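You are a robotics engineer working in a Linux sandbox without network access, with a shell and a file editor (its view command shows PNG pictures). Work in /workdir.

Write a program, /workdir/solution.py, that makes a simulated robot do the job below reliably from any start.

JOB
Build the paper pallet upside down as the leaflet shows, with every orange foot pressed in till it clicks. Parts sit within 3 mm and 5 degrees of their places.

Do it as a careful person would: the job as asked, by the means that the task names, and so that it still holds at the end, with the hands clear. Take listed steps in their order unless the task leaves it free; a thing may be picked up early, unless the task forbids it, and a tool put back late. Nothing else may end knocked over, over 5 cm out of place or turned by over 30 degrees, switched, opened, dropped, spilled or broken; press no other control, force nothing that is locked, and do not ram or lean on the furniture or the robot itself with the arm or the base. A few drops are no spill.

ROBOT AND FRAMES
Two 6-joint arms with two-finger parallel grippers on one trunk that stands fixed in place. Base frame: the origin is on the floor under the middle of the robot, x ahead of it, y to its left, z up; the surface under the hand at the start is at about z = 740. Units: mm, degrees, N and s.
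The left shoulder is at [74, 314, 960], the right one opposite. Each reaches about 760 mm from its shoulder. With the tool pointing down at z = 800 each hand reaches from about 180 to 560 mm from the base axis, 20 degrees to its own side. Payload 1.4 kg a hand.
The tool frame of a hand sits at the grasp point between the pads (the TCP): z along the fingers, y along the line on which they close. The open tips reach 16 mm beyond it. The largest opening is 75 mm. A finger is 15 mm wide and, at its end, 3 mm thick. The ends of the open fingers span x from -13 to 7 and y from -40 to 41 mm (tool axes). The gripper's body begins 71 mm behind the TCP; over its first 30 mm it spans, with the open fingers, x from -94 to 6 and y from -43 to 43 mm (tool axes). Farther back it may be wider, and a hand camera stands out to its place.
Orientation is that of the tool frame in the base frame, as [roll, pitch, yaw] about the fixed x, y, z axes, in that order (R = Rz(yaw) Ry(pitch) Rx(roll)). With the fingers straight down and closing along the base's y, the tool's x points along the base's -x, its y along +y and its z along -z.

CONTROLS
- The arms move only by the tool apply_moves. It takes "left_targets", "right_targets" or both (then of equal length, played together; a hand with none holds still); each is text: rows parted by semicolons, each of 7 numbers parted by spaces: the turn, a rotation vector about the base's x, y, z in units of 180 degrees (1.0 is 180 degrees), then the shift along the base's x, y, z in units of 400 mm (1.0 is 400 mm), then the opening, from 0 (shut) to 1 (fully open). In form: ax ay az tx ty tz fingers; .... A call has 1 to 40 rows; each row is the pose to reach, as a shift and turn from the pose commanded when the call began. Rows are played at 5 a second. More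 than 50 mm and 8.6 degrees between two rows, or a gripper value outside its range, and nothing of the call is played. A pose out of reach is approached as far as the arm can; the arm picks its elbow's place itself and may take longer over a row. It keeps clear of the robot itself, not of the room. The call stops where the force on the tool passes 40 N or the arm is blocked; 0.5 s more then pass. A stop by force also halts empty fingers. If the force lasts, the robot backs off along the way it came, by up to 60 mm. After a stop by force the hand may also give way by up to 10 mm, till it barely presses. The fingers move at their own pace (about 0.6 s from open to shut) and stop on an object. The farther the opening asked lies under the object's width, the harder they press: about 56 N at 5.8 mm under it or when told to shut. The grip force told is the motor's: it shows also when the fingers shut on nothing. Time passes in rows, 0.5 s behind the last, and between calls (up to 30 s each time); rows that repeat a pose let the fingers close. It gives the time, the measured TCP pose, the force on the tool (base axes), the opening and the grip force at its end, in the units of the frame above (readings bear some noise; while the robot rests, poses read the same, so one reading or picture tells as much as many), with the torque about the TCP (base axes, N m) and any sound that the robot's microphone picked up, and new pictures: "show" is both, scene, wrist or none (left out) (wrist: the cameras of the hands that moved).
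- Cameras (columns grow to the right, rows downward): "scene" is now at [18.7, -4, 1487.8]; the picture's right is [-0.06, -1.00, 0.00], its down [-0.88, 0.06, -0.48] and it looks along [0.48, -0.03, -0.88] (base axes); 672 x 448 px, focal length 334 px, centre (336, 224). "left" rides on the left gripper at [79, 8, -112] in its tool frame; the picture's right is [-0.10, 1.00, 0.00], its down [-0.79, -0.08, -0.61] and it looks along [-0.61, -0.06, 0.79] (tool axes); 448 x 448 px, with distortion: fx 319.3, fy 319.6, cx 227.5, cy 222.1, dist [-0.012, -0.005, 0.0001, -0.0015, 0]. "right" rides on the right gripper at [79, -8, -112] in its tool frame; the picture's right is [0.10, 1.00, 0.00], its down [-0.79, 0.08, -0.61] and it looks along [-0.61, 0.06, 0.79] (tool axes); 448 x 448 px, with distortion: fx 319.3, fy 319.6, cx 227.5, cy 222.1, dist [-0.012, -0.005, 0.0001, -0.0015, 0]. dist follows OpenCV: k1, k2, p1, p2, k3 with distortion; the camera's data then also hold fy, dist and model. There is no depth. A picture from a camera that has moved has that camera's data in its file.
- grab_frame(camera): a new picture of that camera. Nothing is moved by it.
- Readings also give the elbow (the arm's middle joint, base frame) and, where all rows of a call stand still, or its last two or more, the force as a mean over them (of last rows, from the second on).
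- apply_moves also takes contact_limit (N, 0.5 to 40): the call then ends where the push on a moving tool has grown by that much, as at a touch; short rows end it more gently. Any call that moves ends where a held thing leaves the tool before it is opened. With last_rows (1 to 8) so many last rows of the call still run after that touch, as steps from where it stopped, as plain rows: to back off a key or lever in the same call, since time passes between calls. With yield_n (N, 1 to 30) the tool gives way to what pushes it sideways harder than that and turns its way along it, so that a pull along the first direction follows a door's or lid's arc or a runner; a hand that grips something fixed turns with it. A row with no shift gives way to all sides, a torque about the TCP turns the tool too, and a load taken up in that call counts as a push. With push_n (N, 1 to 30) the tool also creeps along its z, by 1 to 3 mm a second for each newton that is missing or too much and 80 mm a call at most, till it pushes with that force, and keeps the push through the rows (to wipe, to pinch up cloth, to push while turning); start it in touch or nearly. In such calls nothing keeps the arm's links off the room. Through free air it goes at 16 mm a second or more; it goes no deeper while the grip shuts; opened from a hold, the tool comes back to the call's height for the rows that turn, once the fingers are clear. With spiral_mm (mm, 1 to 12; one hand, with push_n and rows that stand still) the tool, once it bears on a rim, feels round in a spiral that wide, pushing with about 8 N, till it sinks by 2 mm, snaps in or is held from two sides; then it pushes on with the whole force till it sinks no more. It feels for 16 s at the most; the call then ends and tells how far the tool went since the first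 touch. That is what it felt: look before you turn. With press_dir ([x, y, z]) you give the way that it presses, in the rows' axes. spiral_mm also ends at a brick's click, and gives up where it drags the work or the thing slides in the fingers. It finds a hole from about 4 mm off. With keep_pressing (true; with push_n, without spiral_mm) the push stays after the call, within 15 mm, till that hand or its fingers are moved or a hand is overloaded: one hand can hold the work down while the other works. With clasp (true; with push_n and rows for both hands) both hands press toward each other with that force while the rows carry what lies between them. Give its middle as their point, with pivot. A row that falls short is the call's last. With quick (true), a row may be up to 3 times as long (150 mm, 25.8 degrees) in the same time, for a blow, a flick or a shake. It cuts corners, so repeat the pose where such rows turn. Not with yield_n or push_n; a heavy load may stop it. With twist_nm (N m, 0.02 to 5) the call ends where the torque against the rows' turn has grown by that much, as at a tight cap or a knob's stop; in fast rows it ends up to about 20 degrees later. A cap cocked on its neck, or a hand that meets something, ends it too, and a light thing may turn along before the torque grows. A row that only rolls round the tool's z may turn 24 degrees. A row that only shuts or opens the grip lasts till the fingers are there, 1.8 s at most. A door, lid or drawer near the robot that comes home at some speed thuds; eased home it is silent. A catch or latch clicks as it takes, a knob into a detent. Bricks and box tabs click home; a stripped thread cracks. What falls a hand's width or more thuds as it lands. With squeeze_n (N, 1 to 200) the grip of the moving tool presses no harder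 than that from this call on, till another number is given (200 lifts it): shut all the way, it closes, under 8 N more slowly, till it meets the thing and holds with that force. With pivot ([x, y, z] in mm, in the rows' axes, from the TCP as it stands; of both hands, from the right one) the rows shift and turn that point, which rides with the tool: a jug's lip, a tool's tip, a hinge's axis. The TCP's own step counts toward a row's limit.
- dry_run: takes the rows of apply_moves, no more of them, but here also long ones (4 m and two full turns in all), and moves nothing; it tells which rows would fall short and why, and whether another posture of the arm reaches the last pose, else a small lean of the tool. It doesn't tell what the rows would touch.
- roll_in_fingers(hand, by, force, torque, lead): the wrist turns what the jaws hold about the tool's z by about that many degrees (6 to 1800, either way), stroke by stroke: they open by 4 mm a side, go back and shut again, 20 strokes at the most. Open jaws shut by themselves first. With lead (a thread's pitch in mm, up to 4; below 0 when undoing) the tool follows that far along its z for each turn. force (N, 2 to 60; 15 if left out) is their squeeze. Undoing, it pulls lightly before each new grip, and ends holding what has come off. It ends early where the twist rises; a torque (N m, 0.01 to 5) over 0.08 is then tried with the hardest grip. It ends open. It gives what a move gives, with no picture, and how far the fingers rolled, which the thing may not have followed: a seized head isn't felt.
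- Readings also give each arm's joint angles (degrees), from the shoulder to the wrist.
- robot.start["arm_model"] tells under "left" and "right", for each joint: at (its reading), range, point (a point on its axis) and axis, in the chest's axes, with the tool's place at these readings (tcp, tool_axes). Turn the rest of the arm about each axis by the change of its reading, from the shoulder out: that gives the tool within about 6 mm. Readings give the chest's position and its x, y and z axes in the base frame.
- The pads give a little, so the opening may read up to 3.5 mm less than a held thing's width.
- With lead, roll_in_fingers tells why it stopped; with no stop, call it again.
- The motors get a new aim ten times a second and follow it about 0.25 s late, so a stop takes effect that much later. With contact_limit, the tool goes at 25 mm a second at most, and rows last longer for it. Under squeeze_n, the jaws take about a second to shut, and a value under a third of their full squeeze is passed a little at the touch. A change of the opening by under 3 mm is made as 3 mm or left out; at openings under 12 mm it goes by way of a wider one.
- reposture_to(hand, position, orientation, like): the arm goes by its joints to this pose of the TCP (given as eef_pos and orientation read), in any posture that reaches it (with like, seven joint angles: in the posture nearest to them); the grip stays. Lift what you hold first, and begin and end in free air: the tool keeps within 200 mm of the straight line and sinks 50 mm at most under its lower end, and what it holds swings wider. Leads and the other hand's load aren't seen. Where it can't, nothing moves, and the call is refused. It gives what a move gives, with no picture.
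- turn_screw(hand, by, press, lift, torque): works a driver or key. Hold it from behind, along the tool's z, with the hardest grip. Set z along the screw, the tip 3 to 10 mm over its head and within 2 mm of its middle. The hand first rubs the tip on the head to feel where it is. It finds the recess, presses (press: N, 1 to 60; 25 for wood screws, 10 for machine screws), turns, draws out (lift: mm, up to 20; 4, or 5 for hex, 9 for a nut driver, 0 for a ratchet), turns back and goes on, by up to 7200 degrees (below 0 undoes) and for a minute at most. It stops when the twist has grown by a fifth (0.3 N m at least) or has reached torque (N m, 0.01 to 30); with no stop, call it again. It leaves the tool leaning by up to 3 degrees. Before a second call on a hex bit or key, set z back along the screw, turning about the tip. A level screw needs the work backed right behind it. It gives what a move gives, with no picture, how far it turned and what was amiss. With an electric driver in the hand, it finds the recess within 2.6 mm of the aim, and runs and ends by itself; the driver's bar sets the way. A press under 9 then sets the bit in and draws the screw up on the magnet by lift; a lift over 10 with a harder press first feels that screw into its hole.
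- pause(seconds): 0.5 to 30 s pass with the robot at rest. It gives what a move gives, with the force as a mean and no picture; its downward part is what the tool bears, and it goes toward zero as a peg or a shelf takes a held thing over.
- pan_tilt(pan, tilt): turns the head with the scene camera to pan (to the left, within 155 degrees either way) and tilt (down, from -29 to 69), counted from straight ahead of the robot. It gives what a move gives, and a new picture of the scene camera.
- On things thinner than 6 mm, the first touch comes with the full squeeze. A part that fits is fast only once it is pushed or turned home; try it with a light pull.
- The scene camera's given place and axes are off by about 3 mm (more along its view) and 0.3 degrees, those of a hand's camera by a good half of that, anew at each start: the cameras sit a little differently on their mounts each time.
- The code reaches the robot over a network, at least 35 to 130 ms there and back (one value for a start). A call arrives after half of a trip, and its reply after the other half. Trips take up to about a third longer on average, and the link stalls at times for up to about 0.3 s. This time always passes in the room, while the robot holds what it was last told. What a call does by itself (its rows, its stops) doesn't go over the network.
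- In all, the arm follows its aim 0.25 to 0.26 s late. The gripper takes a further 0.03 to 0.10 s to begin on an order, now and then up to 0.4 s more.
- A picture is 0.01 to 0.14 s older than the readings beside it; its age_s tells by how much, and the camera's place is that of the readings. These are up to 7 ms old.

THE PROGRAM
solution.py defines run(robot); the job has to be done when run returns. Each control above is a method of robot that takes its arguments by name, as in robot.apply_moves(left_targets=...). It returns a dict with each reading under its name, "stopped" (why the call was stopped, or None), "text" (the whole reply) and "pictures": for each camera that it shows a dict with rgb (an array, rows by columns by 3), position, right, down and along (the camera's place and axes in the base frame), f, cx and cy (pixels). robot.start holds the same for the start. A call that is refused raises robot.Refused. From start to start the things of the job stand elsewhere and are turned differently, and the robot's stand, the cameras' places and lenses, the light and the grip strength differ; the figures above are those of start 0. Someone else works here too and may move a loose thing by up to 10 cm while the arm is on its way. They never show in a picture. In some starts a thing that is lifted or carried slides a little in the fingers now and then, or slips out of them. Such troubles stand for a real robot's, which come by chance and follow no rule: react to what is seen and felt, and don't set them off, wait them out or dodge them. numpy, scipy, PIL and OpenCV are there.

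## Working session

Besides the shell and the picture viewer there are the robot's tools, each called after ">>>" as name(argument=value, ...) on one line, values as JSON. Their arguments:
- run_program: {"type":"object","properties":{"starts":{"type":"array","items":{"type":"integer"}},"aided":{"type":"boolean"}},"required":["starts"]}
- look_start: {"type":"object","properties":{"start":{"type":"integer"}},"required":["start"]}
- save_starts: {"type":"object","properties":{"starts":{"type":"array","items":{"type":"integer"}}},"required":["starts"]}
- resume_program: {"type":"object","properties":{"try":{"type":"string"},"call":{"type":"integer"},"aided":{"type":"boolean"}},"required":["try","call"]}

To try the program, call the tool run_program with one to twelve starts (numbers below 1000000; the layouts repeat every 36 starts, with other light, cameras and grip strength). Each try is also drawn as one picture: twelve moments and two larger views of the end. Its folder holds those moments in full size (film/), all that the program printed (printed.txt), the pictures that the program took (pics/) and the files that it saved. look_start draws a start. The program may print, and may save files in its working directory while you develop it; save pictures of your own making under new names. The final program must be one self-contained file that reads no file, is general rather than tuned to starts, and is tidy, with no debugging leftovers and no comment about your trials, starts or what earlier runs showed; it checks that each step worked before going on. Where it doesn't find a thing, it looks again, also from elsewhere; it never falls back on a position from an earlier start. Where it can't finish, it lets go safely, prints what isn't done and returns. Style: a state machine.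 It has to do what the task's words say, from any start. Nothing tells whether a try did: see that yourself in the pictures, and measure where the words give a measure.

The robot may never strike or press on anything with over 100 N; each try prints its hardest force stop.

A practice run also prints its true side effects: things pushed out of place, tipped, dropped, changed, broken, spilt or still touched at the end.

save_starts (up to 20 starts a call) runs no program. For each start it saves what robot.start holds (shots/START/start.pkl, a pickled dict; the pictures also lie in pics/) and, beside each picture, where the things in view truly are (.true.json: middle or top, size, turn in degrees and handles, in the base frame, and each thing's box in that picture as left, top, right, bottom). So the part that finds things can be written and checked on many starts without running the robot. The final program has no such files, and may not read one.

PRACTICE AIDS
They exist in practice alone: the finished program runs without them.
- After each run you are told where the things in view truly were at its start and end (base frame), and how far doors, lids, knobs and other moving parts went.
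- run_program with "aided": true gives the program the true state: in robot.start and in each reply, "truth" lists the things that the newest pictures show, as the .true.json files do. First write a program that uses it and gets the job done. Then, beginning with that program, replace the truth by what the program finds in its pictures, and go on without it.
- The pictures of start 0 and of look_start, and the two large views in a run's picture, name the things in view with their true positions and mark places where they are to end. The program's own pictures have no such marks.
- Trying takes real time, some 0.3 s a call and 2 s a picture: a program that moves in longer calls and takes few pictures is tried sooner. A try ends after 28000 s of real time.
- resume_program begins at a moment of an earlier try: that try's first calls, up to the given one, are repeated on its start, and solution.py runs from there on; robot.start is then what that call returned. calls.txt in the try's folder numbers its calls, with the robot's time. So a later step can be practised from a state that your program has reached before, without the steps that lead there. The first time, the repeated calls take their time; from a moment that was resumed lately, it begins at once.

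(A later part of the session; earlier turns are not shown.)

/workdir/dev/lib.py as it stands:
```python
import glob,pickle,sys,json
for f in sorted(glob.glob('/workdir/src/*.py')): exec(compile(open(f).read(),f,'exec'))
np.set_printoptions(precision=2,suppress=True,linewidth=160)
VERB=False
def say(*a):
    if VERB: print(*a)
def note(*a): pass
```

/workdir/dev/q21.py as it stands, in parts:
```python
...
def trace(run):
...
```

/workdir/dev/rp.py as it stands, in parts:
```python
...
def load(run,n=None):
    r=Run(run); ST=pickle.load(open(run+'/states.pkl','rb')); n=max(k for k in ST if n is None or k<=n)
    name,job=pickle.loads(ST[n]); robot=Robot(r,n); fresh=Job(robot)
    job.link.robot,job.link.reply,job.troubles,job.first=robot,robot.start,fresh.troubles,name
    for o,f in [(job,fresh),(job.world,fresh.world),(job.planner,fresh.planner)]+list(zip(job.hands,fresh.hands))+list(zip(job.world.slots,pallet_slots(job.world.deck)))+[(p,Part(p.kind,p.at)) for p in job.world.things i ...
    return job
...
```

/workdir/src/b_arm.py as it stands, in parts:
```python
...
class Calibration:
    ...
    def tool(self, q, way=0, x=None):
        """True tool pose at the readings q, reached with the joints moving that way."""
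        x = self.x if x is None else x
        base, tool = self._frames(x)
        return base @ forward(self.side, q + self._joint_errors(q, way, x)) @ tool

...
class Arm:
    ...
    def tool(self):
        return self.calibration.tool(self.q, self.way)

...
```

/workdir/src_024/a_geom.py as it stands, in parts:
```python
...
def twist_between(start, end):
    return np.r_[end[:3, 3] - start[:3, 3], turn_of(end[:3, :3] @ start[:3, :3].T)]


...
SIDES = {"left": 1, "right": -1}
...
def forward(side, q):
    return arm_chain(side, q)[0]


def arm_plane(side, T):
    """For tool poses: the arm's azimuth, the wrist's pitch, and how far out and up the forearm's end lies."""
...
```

View /workdir/runs/025_start50/film.png

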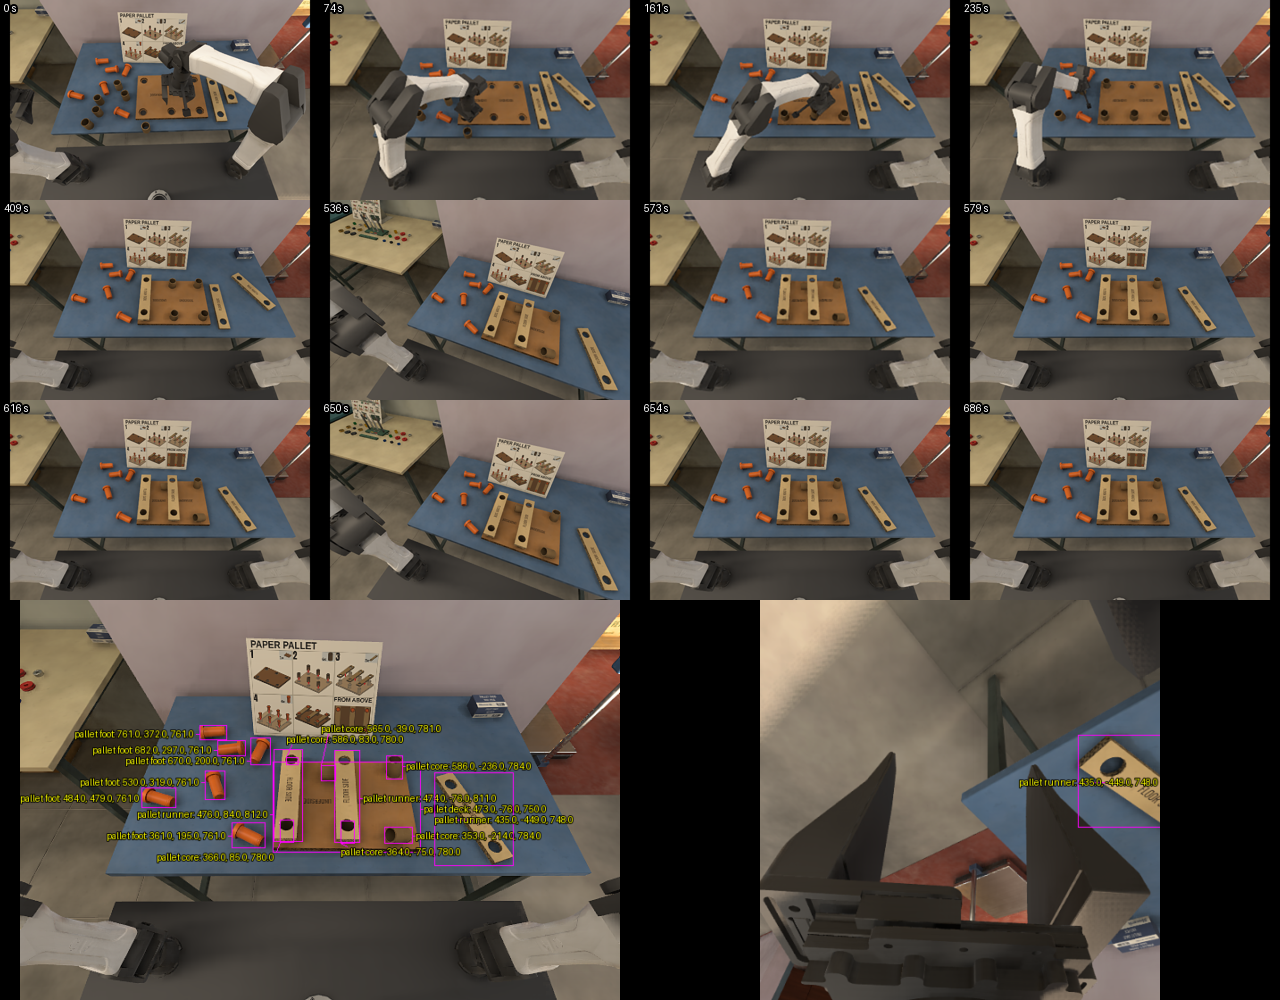

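```bash
cd /workdir && cat dev/q21.py; python dev/q21.py runs/025_start50 224 236 | cut -c1-220; grep -E "^(22[4-9]|23[0-5]) " runs/025_start50/log.txt | cut -c1-200
```

```text
# commanded joints against readings:  q21.py RUN from to
exec(open('/workdir/dev/lib.py').read())
import types; _m=sys.modules['sol']=types.ModuleType('sol'); vars(_m).update({k:v for k,v in globals().items() if isinstance(v,type)})
def rp(r,s): return pose(r[s+'_eef_pos'],Rotation.from_euler('xyz',r[s+'_orientation'],degrees=True).as_matrix())
def trace(run):
    N,C=pickle.load(open(run+'/notes.pkl','rb')); cmd={}; ST=pickle.load(open(run+'/states.pkl','rb'))
    for n,(name,a,r) in enumerate(C,1):
        if n-1 in ST:
            for h in pickle.loads(ST[n-1])[1].hands: cmd[h.side]=forward(h.side,h.aim)
        if name=='apply_moves':
            s='left' if 'left_targets' in a else 'right'
            rows=np.array([[float(v) for v in x.split()] for x in a[s+'_targets'].split(';')])
            if s not in cmd: continue
            P=[nudged(cmd[s],np.r_[x[3:6]*400,x[:3]*180]) for x in rows]
            Q=np.array([backward(s,p) for p in [cmd[s]]+P])
            cmd[s]=rp(r,s) if r['stopped'] else P[-1]
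            yield n,s,Q,np.delete(r[s+'_joint angles'],2),r
if __name__=='__main__':
    for n,s,Q,q,r in trace(sys.argv[1]):
        if int(sys.argv[2])<=n<int(sys.argv[3]): print(n,s,'elbow aims',Q[:,2][-7:],'aim',Q[-1],'read-aim',q-Q[-1],'F',r[s+'_force'],(r['stopped'] or '')[:17])
225 right elbow aims [42.25 36.82 31.39 31.39 31.39 31.39 31.39] aim [-41.26  72.21  31.39  64.55  45.74 -65.45] read-aim [ 0.06 -0.51  0.71 -0.05  1.06  0.75] F [3.6, -2.0, 0.6] 
229 right elbow aims [31.39 29.52 26.72 23.34 23.34 23.34] aim [-39.07  81.02  23.34  60.99  48.26 -60.58] read-aim [-0.33  2.38 -4.84  3.81 -0.66 -0.92] F [1.6, -2.0, 0.3] 
233 right elbow aims [23.34 25.3  25.29 25.3  25.28 25.28] aim [-39.3   74.96  25.28  66.41  48.01 -60.63] read-aim [-0.1  -0.06  2.82 -2.31 -0.41 -0.17] F [-3.7, 2.9, -1.6] 
234 right elbow aims [84.01 89.84 95.67 95.67 95.67 95.67 95.67] aim [-75.43  -1.16  95.67  86.23  90.92 -29.24] read-aim [ 0.53 -0.34  2.93 -0.83 -0.92 -0.66] F [-0.6, 1.1, -2.7] stopped in row 18
224 deck 2.5004485889119223 1.0
224    world [475.0, -80.0, 750.0] -90.0 [-0.5  2.9] missing [0, 0, 0] bad [('core', [584.0, -77.0, 780.0], ([566.0, -41.0, 781.0], 90))]
224 == plan
224 PLAN runner right [ 558.2 -584.5  748. ] -> [ 474.1 -237.1  812. ] slot a-15 l-45 s0 k0 4.2
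224 == sight
226    look IMPLAUSIBLE d4/13 [ 1.4  0.9  3.1  0.2 -0.3  0. ]
228    look d13/14 r112/114 [-1.5  3.6 -4.2  0.3  0.3  0.8]
228 == take
228    found [ 5.  -3.4  0.   0.   0.   0.2] gap 4.3
230    look IMPLAUSIBLE d1/11 [-0.1 -0.  -0.4 -0.   0.  -0. ]
232    look IMPLAUSIBLE d2/10 [ 4.  -1.1 13.8  0.4 -1.5 -0.3]
232 TROUBLE a runner is gone from before the fingers
232 == recover
233 == survey
234    CALL apply_moves {} {'stopped': 'stopped in row 18 (right hand): the arm was blocked; the commanded pose is now the measured one'}
234 TROUBLE the right arm stopped: stopped in row 18 (right hand): the arm was blocked; the commanded pose is now the measured one
234 == recover
234 == survey
235 deck 0.03566181569442506 1.0
235    world [475.0, -80.0, 750.0] -90.0 [-0.5  2.9] missing [0, 0, 0] bad [('core', [584.0, -77.0, 780.0], ([566.0, -41.0, 781.0], 90))]
235 == plan
235 PLAN runner right [ 558.8 -585.8  748. ] -> [ 474.1 -237.1  812. ] slot a-90 l-36 s0 k0 5.9
235 == sight
```

```bash
cd /workdir && cat dev/q24.py; sed -n 60,150p src/a_geom.py; grep -E "bad \[\(" runs/025_start50/log.txt | cut -c1-200 | head -3
```

```text
__name__='x'
exec(open('/workdir/dev/q21.py').read())
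for run in sys.argv[1:]:
    ST=pickle.load(open(run+'/states.pkl','rb')); keys=sorted(ST); out=[]; dirty={}
    log=open(run+'/log.txt').read()
    for n,s,Q,q,r in trace(run):
        if q[2]<38 or Q[-1,2]<36:
            k=min([k for k in keys if k>=n] or [keys[-1]]); h=[h for h in pickle.loads(ST[k])[1].hands if h.side==s][0]
            T=h.calibration.tool(q); _,_,o,u=arm_plane(s,T); _,_,o2,u2=arm_plane(s,forward(s,q))
            out.append('%d%s q%.0f/%.0f read%.1f true%.1f off%.1f%s%s'%(n,s[0],q[2],Q[-1,2],516.2-np.hypot(o2,u2),516.2-np.hypot(o,u),h.calibration.x[2],' STOP' if r['stopped'] else '',' IMP' if '\n%d    look IMP'%(n+1) in log else ''))
    print(run[-7:],'; '.join(out[:22]))


def nudged(T, twist):
    """T shifted and turned about its origin, both in the outer frame's axes."""
    return pose(T[:3, 3] + twist[:3], rot(twist[3:]) @ T[:3, :3])


def twist_between(start, end):
    return np.r_[end[:3, 3] - start[:3, 3], turn_of(end[:3, :3] @ start[:3, :3].T)]


def angle_between(a, b):
    return math.degrees(math.acos(min(1.0, max(-1.0, float(unit(a) @ unit(b))))))


def heading(v):
    return math.degrees(math.atan2(v[1], v[0]))


def swing(a, b):
    """The least turn that takes direction a to direction b."""
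    return rot(unit(np.cross(a, b)) * angle_between(a, b))


# -------------------------------------------------------------- kinematics

SIDES = {"left": 1, "right": -1}
JOINT_LOW = np.array([-148.0, -88, 2, -88, 2, -118])
JOINT_HIGH = np.array([173.0, 118, 175, 88, 178, 118])
SHOULDER_OUT, UPPER_ARM, FOREARM, WRIST = 20.0, 264.0, np.array([-60.0, 0, 245]), 73.75
TCP_FROM_WRIST = np.array([44.0, 0, 166.57])
FOREARM_LENGTH = float(np.linalg.norm(FOREARM))
FOREARM_BEND = math.degrees(math.atan2(-FOREARM[0], FOREARM[2]))
LONGEST_REACH = UPPER_ARM + FOREARM_LENGTH - 1.8


def arm_base(side):
    return np.array([60.0, 300.0 * SIDES[side], 960.0])


def arm_chain(side, q):
    """The tool's pose and the places of shoulder, elbow and both wrist joints."""
    sign = SIDES[side]
    plane = rot_z(-sign * q[0])
    shoulder = arm_base(side) + plane[:, 0] * SHOULDER_OUT
    elbow = shoulder + plane @ rot_y(q[1])[:, 2] * UPPER_ARM
    pitch = elbow + plane @ rot_y(q[1] + q[2]) @ FOREARM
    turn = plane @ rot_y(q[1] + q[2] + q[3])
    wrist = pitch + turn[:, 2] * WRIST
    turn = turn @ rot_x(-sign * (q[4] - 90)) @ rot_z(-sign * q[5])
    return pose(wrist + turn @ TCP_FROM_WRIST, turn), np.array([shoulder, elbow, pitch, wrist])


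def forward(side, q):
    return arm_chain(side, q)[0]


def arm_plane(side, T):
    """For tool poses: the arm's azimuth, the wrist's pitch, and how far out and up the forearm's end lies."""
    R = T[..., :3, :3]
    wrist = T[..., :3, 3] - R @ TCP_FROM_WRIST - arm_base(side)
    azimuth = np.arctan2(wrist[..., 1], wrist[..., 0])
    pitch = np.arctan2(R[..., 0, 2] * np.cos(azimuth) + R[..., 1, 2] * np.sin(azimuth), R[..., 2, 2]) % (2 * np.pi)
    out = np.hypot(wrist[..., 0], wrist[..., 1]) - SHOULDER_OUT - WRIST * np.sin(pitch)
    return azimuth, pitch, out, wrist[..., 2] - WRIST * np.cos(pitch)


def overreach(side, T):
    """The shifts by which tool poses lie beyond the arm's reach."""
    azimuth, _, out, up = arm_plane(side, T)
    excess = np.maximum(1 - LONGEST_REACH / np.hypot(out, up), 0)
    return np.stack([out * np.cos(azimuth), out * np.sin(azimuth), up], axis=-1) * excess[..., None]


def backward(side, T):
    """Joint angles, elbow up, for a tool pose or a stack of them; beyond reach the arm falls short."""
    sign = SIDES[side]
    azimuth, pitch, out, up = arm_plane(side, T)
    across = T[..., 1, :3] * np.cos(azimuth)[..., None] - T[..., 0, :3] * np.sin(azimuth)[..., None]
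    span = np.clip(np.hypot(out, up), 50, LONGEST_REACH)
    elbow = np.arccos((span ** 2 - UPPER_ARM ** 2 - FOREARM_LENGTH ** 2) / (2 * UPPER_ARM * FOREARM_LENGTH))
    shoulder = np.arctan2(out, up) - np.arctan2(FOREARM_LENGTH * np.sin(elbow), UPPER_ARM + FOREARM_LENGTH * np.cos(elbow))
    elbow = elbow + math.radians(FOREARM_BEND)
    return np.degrees(np.stack([-sign * azimuth, shoulder, elbow, pitch - shoulder - elbow,
                                np.pi / 2 + sign * np.arcsin(np.clip(across[..., 2], -1, 1)),
                                -sign * np.arctan2(across[..., 0], across[..., 1])], axis=-1))


def joint_room(q):
    """Degrees left to the nearest joint stop."""
    return np.minimum(q - JOINT_LOW, JOINT_HIGH - q).min(axis=-1)
224    world [475.0, -80.0, 750.0] -90.0 [-0.5  2.9] missing [0, 0, 0] bad [('core', [584.0, -77.0, 780.0], ([566.0, -41.0, 781.0], 90))]
235    world [475.0, -80.0, 750.0] -90.0 [-0.5  2.9] missing [0, 0, 0] bad [('core', [584.0, -77.0, 780.0], ([566.0, -41.0, 781.0], 90))]
252    world [475.0, -80.0, 750.0] -90.0 [-0.5  2.9] missing [0, 0, 0] bad [('core', [584.0, -77.0, 780.0], ([566.0, -41.0, 781.0], 90))]
```

```bash
cd /workdir && cat > dev/q25.py <<'EOF'
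__name__='x'
exec(open('/workdir/dev/q21.py').read())
R=[]
for run in sys.argv[1:]:
    try: ST=pickle.load(open(run+'/states.pkl','rb'))
    except Exception as e: continue
    keys=sorted(ST); J=pickle.loads(ST[keys[-1]])[1]; H={h.side:h for h in J.hands}
    for n,s,Q,q,r in trace(run):
        if Q[-1,2]<50 and n>keys[0]:
            c=H[s].calibration
            Ta=c.tool(Q[-1]); _,_,o,u=arm_plane(s,Ta)
            R.append((int(run.split('start')[1]),n,SIDES[s],Q[-1,2],Q[:,2].min(),*(q-Q[-1]),c.x[2],516.2-np.hypot(o,u),np.linalg.norm(r[s+'_force']),bool(r['stopped']),np.linalg.norm(twist_between(forward(s,q),forward(s,Q[-1]))[:3])))
R=np.array(R); pickle.dump(R,open('data/stretch.pkl','wb'))
print(len(R))
for lo in range(20,50,2):
    m=(R[:,3]>=lo)&(R[:,3]<lo+2)
    if m.any(): print(lo,m.sum(),'elbow err pct',np.percentile(R[m,7],[0,5,50,95,100]),'pos err',np.percentile(R[m,-1],[50,95,100]))
bad=R[(np.abs(R[:,7])>2.2)|(R[:,-1]>22)]
for b in bad: print('start %d call %d side %d aim %.1f min %.1f'%tuple(b[:5]),'err',b[5:11],'off %.1f truemargin %.1f F %.0f stop %d pos %.0f'%tuple(b[11:]))
EOF
python dev/q25.py runs/025_* runs/024_* | cut -c1-200 | head -90
```

```text
732
22 40 elbow err pct [-7.44 -4.08  1.72  8.47  9.26] pos err [19.09 66.5  78.74]
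24 29 elbow err pct [-2.17 -0.61  2.46  7.09  7.33] pos err [11.85 62.03 77.21]
26 13 elbow err pct [-1.34 -1.3   1.37  5.34  6.49] pos err [15.77 39.01 52.02]
28 30 elbow err pct [-6.84 -3.77  0.38  3.22  9.36] pos err [13.97 29.65 41.42]
30 14 elbow err pct [-1.5  -0.47  1.26  2.56  2.89] pos err [ 9.43 20.58 25.27]
32 21 elbow err pct [-6.34 -6.21 -0.    3.67  6.25] pos err [11.64 78.16 96.24]
34 49 elbow err pct [-6.89 -4.47  0.12  4.82  7.12] pos err [ 13.95  26.34 113.96]
36 42 elbow err pct [-5.24 -3.38  0.3   6.06  7.07] pos err [13.61 60.66 99.53]
38 61 elbow err pct [-3.   -2.1   0.8   4.11  5.16] pos err [ 16.68  35.93 118.14]
40 75 elbow err pct [-4.29 -2.99  0.64  4.29  5.17] pos err [13.66 28.01 81.77]
42 61 elbow err pct [-3.99 -3.71 -0.12  2.36  4.02] pos err [14.05 56.48 99.31]
44 86 elbow err pct [-5.27 -4.14  0.44  2.94  4.37] pos err [ 15.58  92.35 122.38]
46 119 elbow err pct [-6.23 -3.83  0.65  2.55  8.21] pos err [ 12.42  75.92 124.48]
48 92 elbow err pct [-4.63 -3.24  0.44  2.21  3.96] pos err [ 14.6   94.52 110.43]
start 36 call 126 side 1 aim 46.4 min 46.4 err [-0.29 -0.99  8.21 -7.71 -0.88  0.58] off -0.4 truemargin 17.3 F 3 stop 0 pos 27
start 36 call 208 side -1 aim 30.1 min 30.1 err [-0.38 -2.31  2.25 -1.77 -0.83  0.55] off -0.2 truemargin 8.0 F 9 stop 0 pos 12
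start 36 call 211 side -1 aim 23.3 min 23.3 err [-0.53  4.53 -4.04  1.7  -0.76 -0.62] off -0.2 truemargin 4.3 F 1 stop 0 pos 24
start 36 call 309 side 1 aim 36.8 min 36.8 err [ 0.61 -3.04  3.95 -0.83  1.18  0.19] off -0.4 truemargin 6.2 F 8 stop 0 pos 10
start 36 call 311 side 1 aim 38.6 min 36.8 err [ 0.06 -2.22  2.25  0.28  1.32  0.31] off -0.4 truemargin 7.6 F 8 stop 0 pos 8
start 36 call 314 side 1 aim 39.9 min 39.9 err [ 0.57 -0.23  3.52 -1.97  1.13  0.8 ] off -0.4 truemargin 9.0 F 3 stop 0 pos 18
start 36 call 315 side 1 aim 38.5 min 38.5 err [ 0.03 -3.93  4.11 -0.97  1.31  0.14] off -0.4 truemargin 7.4 F 7 stop 0 pos 14
start 36 call 316 side 1 aim 38.5 min 38.5 err [ 0.03 -3.33  3.21 -0.97  1.21  0.14] off -0.4 truemargin 7.4 F 6 stop 0 pos 13
start 36 call 348 side 1 aim 40.6 min 40.6 err [ 0.29 -3.07  4.23 -0.6  -1.1   0.25] off -0.4 truemargin 11.1 F 8 stop 0 pos 11
start 36 call 390 side 1 aim 40.3 min 40.3 err [ 0.04 -2.76  2.7   0.28  0.14 -0.31] off -0.4 truemargin 8.6 F 10 stop 0 pos 12
start 36 call 437 side 1 aim 35.6 min 35.6 err [-0.42 -3.26  3.79 -0.63 -0.96 -0.57] off -0.4 truemargin 5.3 F 8 stop 0 pos 14
start 36 call 450 side 1 aim 42.2 min 42.2 err [ 0.19  1.52  1.94 -1.72 -0.35 -0.49] off -0.4 truemargin 10.7 F 3 stop 0 pos 26
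start 36 call 470 side -1 aim 45.9 min 45.9 err [-0.13 -1.61  2.25 -1.34 -0.85 -0.77] off -0.2 truemargin 21.5 F 10 stop 0 pos 5
start 36 call 499 side 1 aim 40.9 min 40.9 err [ 0.23  0.8   2.59 -2.07  0.65  0.35] off -0.4 truemargin 11.9 F 3 stop 0 pos 20
start 36 call 502 side 1 aim 49.2 min 46.5 err [ 0.07 -7.06 -0.61 -5.98 -0.43  0.33] off -0.4 truemargin 21.2 F 16 stop 0 pos 85
start 36 call 503 side 1 aim 50.0 min 49.2 err [ 0.07 -8.23 -1.58 -6.28 -0.5   0.35] off -0.4 truemargin 22.1 F 18 stop 0 pos 102
start 36 call 506 side 1 aim 41.9 min 41.9 err [ 0.28  0.61  2.94 -2.15 -0.1   0.33] off -0.4 truemargin 13.1 F 3 stop 0 pos 20
start 36 call 523 side -1 aim 41.9 min 39.8 err [-0.13  1.56 -2.32  1.33  0.12 -0.15] off -0.2 truemargin 17.1 F 9 stop 0 pos 4
start 36 call 524 side -1 aim 44.7 min 41.9 err [-0.03 -3.79 -3.11 -4.97  0.29 -0.25] off -0.2 truemargin 20.1 F 12 stop 0 pos 72
start 36 call 525 side -1 aim 45.4 min 44.7 err [-0.03 -5.29 -3.53 -5.07  0.38 -0.27] off -0.2 truemargin 21.0 F 15 stop 0 pos 89
start 36 call 526 side -1 aim 46.2 min 45.4 err [-0.03 -6.8  -4.05 -5.37  0.25 -0.28] off -0.2 truemargin 21.8 F 18 stop 0 pos 108
start 36 call 527 side -1 aim 46.9 min 46.2 err [-0.03 -8.01 -5.07 -4.97  0.41 -0.29] off -0.2 truemargin 22.7 F 22 stop 0 pos 124
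start 36 call 529 side -1 aim 36.1 min 36.1 err [-0.2   1.49  1.87 -1.64  0.44 -0.11] off -0.2 truemargin 11.2 F 3 stop 0 pos 23
start 39 call 128 side 1 aim 39.4 min 39.4 err [-0.    1.71  1.34 -0.76  0.05 -0.34] off -1.1 truemargin 6.1 F 4 stop 0 pos 26
start 39 call 143 side 1 aim 47.3 min 47.3 err [ 0.25 -2.02  2.6  -0.41 -0.99 -0.82] off -1.1 truemargin 20.4 F 5 stop 0 pos 9
start 39 call 150 side 1 aim 44.7 min 44.7 err [ 0.    1.89  0.91 -0.59 -0.17 -0.19] off -1.1 truemargin 16.6 F 2 stop 0 pos 24
start 39 call 153 side 1 aim 43.3 min 43.3 err [ 0.76  0.41 -2.42  2.39 -0.72 -0.43] off -1.1 truemargin 15.6 F 8 stop 0 pos 11
start 39 call 157 side 1 aim 44.6 min 44.6 err [ 0.61 -2.91  3.43 -1.02  0.35  0.44] off -1.1 truemargin 15.5 F 5 stop 0 pos 12
start 39 call 159 side 1 aim 45.7 min 45.7 err [ 0.6  -2.1   2.46  0.07  0.42  0.25] off -1.1 truemargin 16.9 F 8 stop 0 pos 10
start 39 call 161 side 1 aim 35.7 min 35.7 err [ 0.31  1.01  2.4  -1.43 -0.05 -0.03] off -1.1 truemargin 7.8 F 3 stop 0 pos 22
start 39 call 331 side 1 aim 44.5 min 44.5 err [-0.12 -2.19  2.46 -1.13 -0.59 -0.59] off -1.1 truemargin 12.2 F 8 stop 0 pos 9
start 39 call 371 side 1 aim 45.7 min 45.7 err [-0.25 -1.97  2.32 -0.94 -0.85 -0.61] off -1.1 truemargin 16.1 F 9 stop 0 pos 7
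start 39 call 460 side 1 aim 46.6 min 46.6 err [-0.01  1.03  2.32 -0.97  0.33  0.12] off -1.1 truemargin 16.1 F 2 stop 0 pos 20
start 39 call 490 side -1 aim 35.3 min 35.3 err [-0.46  0.67 -2.7   1.36  0.3   0.28] off -0.5 truemargin 6.7 F 9 stop 0 pos 9
start 39 call 492 side -1 aim 36.3 min 35.3 err [-0.37  0.26 -3.37  2.3   0.45 -0.22] off -0.5 truemargin 7.3 F 2 stop 0 pos 14
start 39 call 493 side -1 aim 41.6 min 36.3 err [ 0.05  3.45 -4.13  2.51  0.28 -0.31] off -0.5 truemargin 12.4 F 8 stop 0 pos 12
start 39 call 494 side -1 aim 42.5 min 40.4 err [-0.19  2.57 -3.77  2.4  -0.05 -0.29] off -0.5 truemargin 13.2 F 8 stop 0 pos 6
start 39 call 495 side -1 aim 45.0 min 42.5 err [-0.09 -2.21 -4.55 -1.66 -0.21 -0.35] off -0.5 truemargin 16.1 F 12 stop 0 pos 53
start 39 call 496 side -1 aim 45.9 min 45.0 err [-0.09 -3.7  -5.27 -2.34 -0.26 -0.34] off -0.5 truemargin 17.0 F 12 stop 0 pos 73
start 39 call 497 side -1 aim 46.7 min 45.9 err [-0.09 -5.21 -5.9  -3.24 -0.29 -0.23] off -0.5 truemargin 18.0 F 18 stop 0 pos 92
start 39 call 498 side -1 aim 47.4 min 46.7 err [-0.09 -6.66 -6.23 -3.4  -0.23 -0.32] off -0.5 truemargin 18.9 F 20 stop 0 pos 106
start 39 call 499 side -1 aim 42.5 min 42.5 err [ 0.11  2.17 -2.27  1.79  0.04 -0.19] off -0.5 truemargin 13.2 F 1 stop 0 pos 10
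start 44 call 47 side 1 aim 34.8 min 34.8 err [-0.43 -1.93  0.71 -2.15  0.32 -0.74] off -0.6 truemargin 13.0 F 9 stop 0 pos 25
start 44 call 49 side 1 aim 31.8 min 31.8 err [ 0.04  1.88  0.76 -0.6  -0.25 -0.06] off -0.6 truemargin 10.8 F 2 stop 0 pos 25
start 44 call 58 side 1 aim 48.1 min 48.1 err [ 0.35  2.02  1.18 -0.94  0.2   0.41] off -0.6 truemargin 26.7 F 2 stop 0 pos 29
start 44 call 164 side 1 aim 41.8 min 41.8 err [-0.14 -2.03  2.44 -2.48 -0.81  0.64] off -0.6 truemargin 19.8 F 11 stop 0 pos 12
start 44 call 166 side 1 aim 41.8 min 41.8 err [-0.04 -1.93  2.34 -1.68 -0.21  0.64] off -0.6 truemargin 19.8 F 9 stop 0 pos 9
start 44 call 179 side 1 aim 49.0 min 49.0 err [ 0.12  1.61  2.11 -1.79 -0.15 -0.19] off -0.6 truemargin 26.4 F 4 stop 0 pos 28
start 44 call 303 side 1 aim 38.7 min 38.7 err [ 0.27  1.58  1.72 -1.19 -0.4   0.22] off -0.6 truemargin 17.0 F 2 stop 0 pos 23
start 44 call 599 side 1 aim 30.0 min 30.0 err [ 0.09 -2.43  2.89 -2.07 -0.21  0.51] off -0.6 truemargin 9.6 F 7 stop 0 pos 10
start 44 call 601 side 1 aim 24.3 min 24.3 err [-0.32 -2.31  3.57 -0.99  0.63  0.49] off -0.6 truemargin 6.8 F 8 stop 0 pos 7
start 44 call 606 side 1 aim 40.5 min 37.9 err [-0.06 -3.99 -2.8  -2.71  0.   -0.34] off -0.6 truemargin 18.5 F 14 stop 0 pos 62
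start 44 call 607 side 1 aim 41.4 min 40.5 err [-0.16 -5.23 -3.96 -3.54 -0.07 -0.32] off -0.6 truemargin 19.5 F 13 stop 0 pos 82
start 44 call 608 side 1 aim 42.1 min 41.4 err [-0.16 -7.22 -3.53 -4.59 -0.17 -0.29] off -0.6 truemargin 20.4 F 19 stop 0 pos 99
start 44 call 625 side -1 aim 46.8 min 46.8 err [-0.17  1.87  0.78 -0.81 -0.03  0.13] off -0.1 truemargin 11.9 F 3 stop 0 pos 22
start 44 call 642 side -1 aim 43.7 min 43.7 err [ 0.47 -1.87  2.37 -1.35  0.09 -0.57] off -0.1 truemargin 10.6 F 8 stop 0 pos 7
start 46 call 164 side 1 aim 48.7 min 48.7 err [-0.02  1.46  2.14 -1.36 -0.12 -0.06] off -0.6 truemargin 7.0 F 3 stop 0 pos 30
start 46 call 249 side -1 aim 45.0 min 45.0 err [-0.41  1.08  2.33 -1.63 -0.75 -0.87] off -1.1 truemargin 11.5 F 3 stop 0 pos 20
start 46 call 360 side 1 aim 43.8 min 43.8 err [ 0.27  1.74  1.51 -1.06 -0.43 -0.06] off -0.6 truemargin 0.5 F 2 stop 0 pos 28
start 46 call 504 side 1 aim 49.9 min 40.1 err [ 0.28  1.86 -0.49  1.29 -0.6   0.29] off -0.6 truemargin 11.6 F 9 stop 0 pos 22
start 50 call 229 side -1 aim 23.3 min 23.3 err [-0.33  2.38 -4.84  3.81 -0.66 -0.92] off -1.4 truemargin 28.0 F 3 stop 0 pos 3
start 50 call 233 side -1 aim 25.3 min 23.3 err [-0.1  -0.06  2.82 -2.31 -0.41 -0.17] off -1.4 truemargin 28.3 F 5 stop 0 pos 12
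start 50 call 236 side -1 aim 29.0 min 29.0 err [-0.58  3.48 -4.12  2.75  0.51  0.52] off -1.4 truemargin 27.0 F 7 stop 0 pos 15
start 50 call 246 side -1 aim 44.4 min 42.2 err [-1.   -0.26 -2.6   2.08 -1.37 -0.7 ] off -1.4 truemargin 42.6 F 3 stop 0 pos 17
start 50 call 247 side -1 aim 44.4 min 44.4 err [-0.9  -0.36 -2.4   1.88 -1.37 -0.7 ] off -1.4 truemargin 42.6 F 3 stop 0 pos 17
start 50 call 249 side -1 aim 36.2 min 36.2 err [-0.13  3.49 -3.38  0.79  0.15  0.62] off -1.4 truemargin 31.3 F 2 stop 0 pos 16
start 50 call 250 side -1 aim 23.3 min 23.3 err [-0.03  4.45 -7.44  1.63  0.05  0.52] off -1.4 truemargin 22.9 F 4 stop 0 pos 11
start 50 call 253 side -1 aim 35.3 min 35.3 err [-0.58  4.6  -6.89  4.3   0.2  -0.03] off -1.4 truemargin 32.5 F 7 stop 0 pos 13
start 50 call 257 side -1 aim 36.9 min 35.3 err [-0.79  1.72 -5.24  3.39 -1.52 -0.76] off -1.4 truemargin 35.6 F 3 stop 0 pos 12
start 50 call 259 side -1 aim 34.6 min 34.6 err [-0.96  0.95 -6.72  4.05 -1.53 -0.83] off -1.4 truemargin 34.4 F 2 stop 0 pos 27
start 50 call 260 side -1 aim 36.6 min 34.6 err [-0.11  3.78 -3.43  1.52  0.23  0.02] off -1.4 truemargin 35.0 F 2 stop 0 pos 20
start 50 call 261 side -1 aim 43.0 min 36.6 err [-0.95 -0.01 -3.1   3.06 -1.45 -1.02] off -1.4 truemargin 42.3 F 6 stop 0 pos 17
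start 50 call 262 side -1 aim 43.0 min 43.0 err [-0.95  0.29 -3.8   3.16 -1.45 -1.02] off -1.4 truemargin 42.3 F 8 stop 0 pos 18
start 50 call 263 side -1 aim 32.7 min 32.7 err [-0.37  3.08 -5.62  1.23 -1.01 -0.79] off -1.4 truemargin 32.3 F 7 stop 0 pos 10
start 50 call 288 side -1 aim 40.7 min 40.7 err [-0.22 -0.88 -2.82  1.49 -0.5  -0.39] off -1.4 truemargin 43.0 F 2 stop 0 pos 23Traceback (most recent call last):
  File "/workdir/dev/q25.py", line 19, in <module>
    for b in bad: print('start %d call %d side %d aim %.1f min %.1f'%tuple(b[:5]),'err',b[5:11],'off %.1f truemargin %.1f F %.0f stop %d pos %.0f'%tuple(b[11:]))
                  ~~~~~^^^^^^^^^^^^^^^^^^^^^^^^^^^^^^^^^^^^^^^^^^^^^^^^^^^^^^^^^^^^^^^^^^^^^^^^^^^^^^^^^^^^^^^^^^^^^^^^^^^^^^^^^^^^^^^^^^^^^^^^^^^^^^^^^^^^^^^^^^
BrokenPipeError: [Errno 32] Broken pipe
```

```bash
cd /workdir && python dev/q24.py runs/025_start50 runs/025_start53 | tr ';' '\n' | head -60; cat > dev/q26.py <<'EOF'
__name__='x'
exec(open('/workdir/dev/q21.py').read())
for run in sys.argv[1:]:
    ST=pickle.load(open(run+'/states.pkl','rb')); keys=sorted(ST)
    for k in (keys[len(keys)//3],keys[-1]):
        for h in pickle.loads(ST[k])[1].hands:
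            x=h.calibration.x; print(run[-2:],k,h.side[0],'joint',x[:6].round(1),'base',x[12:17].round(1),'tool',x[18:23].round(1),'sag',x[24:27].round(1))
EOF
python dev/q26.py runs/025_start50 runs/025_start53 runs/025_start46 runs/025_start36
```

```text
start50 225r q32/31 read6.6 true31.0 off-1.1 IMP
 229r q18/23 read0.4 true26.5 off-1.1 IMP
 233r q28/25 read4.0 true29.6 off-1.1
 236r q25/29 read2.4 true24.6 off-1.0 IMP
 244r q36/37 read9.2 true33.1 off-1.0
 249r q33/36 read7.1 true28.5 off-1.0
 250r q16/23 read0.0 true20.9 off-1.0
 253r q28/35 read4.2 true27.7 off-1.2 IMP
 257r q32/37 read6.3 true31.2 off-1.2
 259r q28/35 read3.9 true29.6 off-1.2
 260r q33/37 read7.4 true32.4 off-1.2
 263r q27/33 read3.5 true28.8 off-1.2
 288r q38/41 read11.4 true39.4 off-1.3
 324r q38/41 read11.2 true39.5 off-1.4
start53 207r q20/23 read0.7 true21.4 off-1.0 IMP
 223r q26/24 read2.8 true23.4 off-1.0 IMP
 227r q25/24 read2.5 true23.1 off-1.0
 228r q22/24 read1.3 true21.2 off-1.0 IMP
 232r q25/24 read2.4 true21.6 off-1.0
 257r q26/26 read2.9 true26.1 off-1.0 IMP
 268r q38/37 read11.1 true32.8 off-1.0
 311r q36/35 read9.8 true25.8 off-1.0
 335r q34/36 read7.7 true23.8 off-1.0
 359r q35/35 read9.0 true25.0 off-1.0
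 383r q35/36 read9.0 true25.2 off-1.1
50 125 l joint [ 0.2  0.7  0.3 -2.1  0.  -1.2] base [-8.6  3.5  1.1  0.3 -1.1] tool [-0.2  1.1 -1.3 -0.1  0.1] sag [ 0.4 -0.1  0.1]
50 125 r joint [ 0.8 -0.2 -0.2 -6.1  2.5  0.6] base [-29.2   4.6   1.4   0.2  -0.4] tool [ 2.2 -0.5 -1.4  0.1 -0.1] sag [ 0.6 -0.4  0.2]
50 346 l joint [ 0.1  1.   0.2 -2.1  0.1 -1.2] base [-9.   3.5  1.3  0.2 -1.2] tool [-0.3  1.1 -1.3  0.   0. ] sag [ 0.4 -0.1  0.2]
50 346 r joint [ 0.6 -0.  -1.4 -5.6  2.3  0.4] base [-29.4   4.7  -3.4   0.2  -0.7] tool [ 2.3  0.6 -4.4  0.  -0.1] sag [0.4 0.5 1.2]
53 98 l joint [ 0.5  0.   0.5  2.7  0.9 -0.8] base [13.  -4.  -2.3  0.1 -0.4] tool [-0.6  0.1  0.3  0.2 -0. ] sag [ 0.3 -0.2  0.3]
53 98 r joint [ 0.5  1.  -1.4 -3.3  1.5  1.5] base [-23.   -5.2  -0.8  -0.1   0. ] tool [ 1.2 -1.3 -1.1  0.1 -0.4] sag [ 0.1 -0.5  0.1]
53 385 l joint [ 0.4  0.2 -0.   3.   0.8 -0.9] base [12.5 -3.6 -3.4  0.  -0.5] tool [-0.6  0.1  0.2  0.2  0. ] sag [0.4 0.  0.5]
53 385 r joint [ 0.7  0.2 -1.1 -3.3  1.6  1.7] base [-20.5  -4.4  -1.1  -0.3  -0.1] tool [ 1.3 -1.3  0.4 -0.2 -0.4] sag [ 0.2 -0.2  0.7]
46 219 l joint [ 0.3  0.8 -0.6  4.8  1.6 -0.5] base [17.5 -4.3 -3.5 -0.  -0.5] tool [-0.2 -0.5  0.1  0.  -0.3] sag [0.2 0.1 0.4]
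46 219 r joint [-0.1  1.3 -1.3  4.7 -0.2 -0.7] base [10.6 -2.9  1.3  0.1 -0.6] tool [-1.2  0.4  1.4 -0.1  0. ] sag [ 0.4 -0.3  0.7]
46 575 l joint [ 0.3  0.8 -0.6  4.8  1.6 -0.5] base [18.1 -4.2 -3.4 -0.  -0.6] tool [ 0.1 -0.7  0.1  0.1 -0.4] sag [0.2 0.2 0.4]
46 575 r joint [-0.   1.4 -1.1  4.5 -0.3 -0.5] base [13.6 -3.5  1.1  0.  -0.7] tool [-0.1  0.1  1.2 -0.1 -0. ] sag [ 0.1 -0.   1.1]
36 237 l joint [ 0.3  0.8 -0.4  1.1  1.  -2.1] base [ 4.9 -4.3 -0.1 -0.  -0.7] tool [ 2.9 -1.1 -0.1 -0.2 -0.2] sag [ 0.4 -0.1  0.3]
36 237 r joint [-0.4  0.7 -0.3  0.7 -1.2  3. ] base [ 2.9 -5.3 -0.4 -0.2 -0.6] tool [ 0.1  0.7 -2.1  0.2 -0.4] sag [ 0.5 -0.1  0.5]
36 547 l joint [ 0.3  0.6 -0.4  1.2  0.9 -2.1] base [ 5.4 -4.4 -1.8  0.  -0.8] tool [ 2.8 -1.2 -0.7 -0.2 -0.1] sag [0.5 0.  0.3]
36 547 r joint [-0.3  0.8 -0.2  0.6 -1.3  3. ] base [ 2.8 -6.2 -0.1 -0.2 -0.8] tool [ 0.1  0.7 -1.2  0.3 -0.3] sag [ 0.3 -0.1  0.5]
```

```bash
cd /workdir && python dev/q21.py runs/025_start53 206 228 | cut -c1-220; grep -E "^(20[6-9]|21[0-6]) " runs/025_start53/log.txt | cut -c1-200;  python dev/q21.py runs/025_start50 148 158 | cut -c1-220; grep -E "^(14[8-9]|15[0-4]) " runs/025_start50/log.txt | cut -c1-200
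```

```text
207 right elbow aims [23.44 23.44 23.44 23.43 23.45 23.45 23.45] aim [ 16.16  71.52  23.45  68.25  46.95 -62.92] read-aim [ 0.14  2.48 -3.45  3.35  1.25  0.42] F [3.4, 1.1, 0.0] 
211 right elbow aims [56.69 57.15 57.59 58.01 58.42 58.81 58.81] aim [ 17.33  61.39  58.81  42.03  50.87 -61.89] read-aim [-0.33 -4.69  0.59 -0.43 -1.17 -0.21] F [-9.2, -4.3, 10.2] 
215 right elbow aims [37.05 39.47 40.28 41.04 41.77 42.45 42.45] aim [ 18.73  60.94  42.45  51.53  53.63 -62.62] read-aim [-0.33  1.16 -0.95  1.27 -0.63 -0.38] F [7.2, 1.1, 0.5] 
217 right elbow aims [50.41 50.95 51.46 51.95 52.42 52.87 52.87] aim [ 18.34  61.06  52.87  43.77  54.62 -61.79] read-aim [-0.24 -1.46 -0.17  0.83 -0.52 -0.51] F [1.7, -0.3, 2.4] 
219 right elbow aims [48.5  50.62 51.14 51.64 52.12 52.58 52.58] aim [ 18.34  61.17  52.58  44.96  54.87 -62.28] read-aim [-0.34 -0.97 -1.48  1.54 -0.47 -0.72] F [1.0, -0.3, 1.3] 
221 right elbow aims [52.96 53.47 53.95 54.41 54.85 55.28 55.28] aim [ 18.4   59.92  55.28  42.93  54.84 -61.75] read-aim [-0.4  -1.52 -0.18  0.57 -0.54 -0.45] F [2.2, 0.5, 2.0] 
223 right elbow aims [40.92 37.83 34.27 29.94 23.84 23.85 23.85] aim [ 16.56  76.09  23.85  66.09  50.3  -62.17] read-aim [ 0.34  0.11  1.95 -0.29  1.2  -0.23] F [5.0, 1.3, -0.7] 
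227 right elbow aims [23.85 23.85 23.85 23.85 23.85] aim [ 16.56  76.09  23.85  66.09  50.3  -62.17] read-aim [ 0.24 -0.19  1.35 -0.69 -0.6   0.07] F [0.6, 0.4, 0.8] 
206       fit 0.47 [138.] [ 0.6  1.  -1.1 -0.2  0.1 -0.3]
206       fit 0.47 [138.] [ 0.6  1.  -1.1 -0.2  0.1 -0.3]
206    look r32/33 [-0.7  0.4 -0.9  0.1  0.2 -0. ]
206 == seat
208       fit 0.27 [138.] [ 2.2  0.9  1.4  0.1 -0.4  0.1]
208       fit 0.29 [137.] [ 1.7  0.3  1.6  0.1 -0.6  0.3]
208    look IMPLAUSIBLE d3/14 [-0.1  3.8  6.8  0.9 -0.2 -0.1]
210       fit 0.45 [140.] [ 1.2  1.7  0.9  0.2 -0.   0.6]
210       fit 0.44 [140.] [ 1.2  1.9  0.9  0.2 -0.   0.6]
210    look d13/13 c20/24 [13.7  2.6 29.   1.4 -4.9  0.1]
210    way [-1.   0.1 -0. ] [-0.1  1.  -0.1]
212       fit 0.79 [141.] [-0.7  1.5  4.   3.8 -0.2  0.6]
212       fit 0.81 [141.] [-0.7  1.7  4.   3.8 -0.1  0.6]
212    look IMPLAUSIBLE d0/17 c10/15 c0/0 [-3.8 -1.2 -8.2 -0.6  1.   0.2]
214       fit 0.8 [106.] [ 0.9  0.4 -0.6 -0.3 -0.1  0. ]
214    look d12/31 r18/18 c0/0 [ -5.  -11.  -18.5  -1.3   2.3  -0.9]
214    hover 0 miss [-27.6 -15.1 -50.3   1.4   7.4  -0.9] error [-11.4  -3.2 -10.1   0.1   2.2  -0.3] [-7.5 -2.   2.1]
214       truth [532.0, 15.0, 769.0] tilt 2 mine-truth [23.4  0.   5.8] my tilt 0.8 deck [425.0, 44.0] -5.0
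216       fit 0.42 [142.] [ 0.8  0.5  2.3  0.2 -0.1  0.1]
216       fit 0.46 [140.] [ 1.  -1.   2.7  0.1 -0.7  0.1]
216    look d10/15 c26/29 c0/0 [-4.7  2.8  3.5  0.3  0.3  1. ]
216    hover 1 miss [ 7.1  9.8 28.5  1.3 -0.8  1.5] error [ 3.1 -0.7  9.6  0.7 -0.8 -0.2] [7.2 1.1 0.5]
216       truth [591.0, 38.0, 858.0] tilt 10 mine-truth [ 5.9  2.9 -4.5] my tilt 8.8 deck [433.0, 45.0] -4.0
148 right elbow aims [90.16 89.13 87.98 86.69 85.28 83.73 83.73] aim [ 38.56  33.55  83.73  46.4   76.72 -26.1 ] read-aim [-0.36  1.35  1.47 -1.3  -0.52 -0.3 ] F [-0.7, -0.3, -2.0] 
150 right elbow aims [55.66 50.32 44.99 44.99 44.99 44.99 44.99] aim [ 5.03 61.46 44.99 57.48 87.94 -0.7 ] read-aim [-0.23 -0.76 -1.99 -0.08 -0.64 -0.7 ] F [0.3, -0.1, 0.9] 
152 right elbow aims [82.13 82.39 82.65 82.89 83.12 83.35 83.35] aim [ 5.8  48.31 83.35 18.69 87.15 -0.03] read-aim [-0.5  -1.31  1.15  1.01 -0.25 -0.57] F [-5.6, -1.0, 1.0] 
154 right elbow aims [87.39 87.62 87.85 88.07 88.28 88.47 88.47] aim [ 6.29 46.69 88.47  9.02 88.77 -0.3 ] read-aim [-0.49 -1.19 -0.87  1.28 -0.77 -0.7 ] F [1.6, -0.6, 1.9] 
156 right elbow aims [91.23 91.44 91.64 91.83 92.01 92.18 92.18] aim [ 6.03 45.72 92.18  6.11 88.48 -0.71] read-aim [-0.43 -1.42 -0.48  1.09 -0.78 -0.89] F [0.3, -1.4, 1.9] 
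149       fit 0.81 [33.2] [ 0.2  1.5 -1.  -0.5  0.5 -0. ]
149    look d24/26 f20/21 c57/58 c23/23 [ 0.2 -1.2  0.8 -0.1 -0.1 -0.1]
149 == seat
151       fit 0.84 [55.6] [-0.  -1.1 -2.1 -0.   0.2 -0. ]
151    look d59/66 r14/15 r4/4 c0/0 [-3.3 -2.1 -1.4  0.   0.4 -0.3]
151    way [-1.  -0.2  0. ] [ 0.9 -0.1 -0.4]
153       fit 0.39 [35.5] [-1.3  0.4  1.5 -0.   1.2  0. ]
153       fit 0.64 [38.2] [-1.2 -0.   2.5  0.7  6.6  0.2]
153    look d28/28 r24/24 c5/7 [ 0.8  0.1  2.2  0.1 -0.2  0.1]
153    hover 0 miss [-14.7  -0.3  -5.1   0.3   7.9   0.2] error [-12.4  -1.9  -9.9  -0.5   1.8  -0.1] [-5.6 -1.   1. ]
153       truth [568.0, -241.0, 794.0] tilt 4 mine-truth [ 3.  -0.  -0.6] my tilt 4.7 deck [475.0, -80.0] -90.0
```

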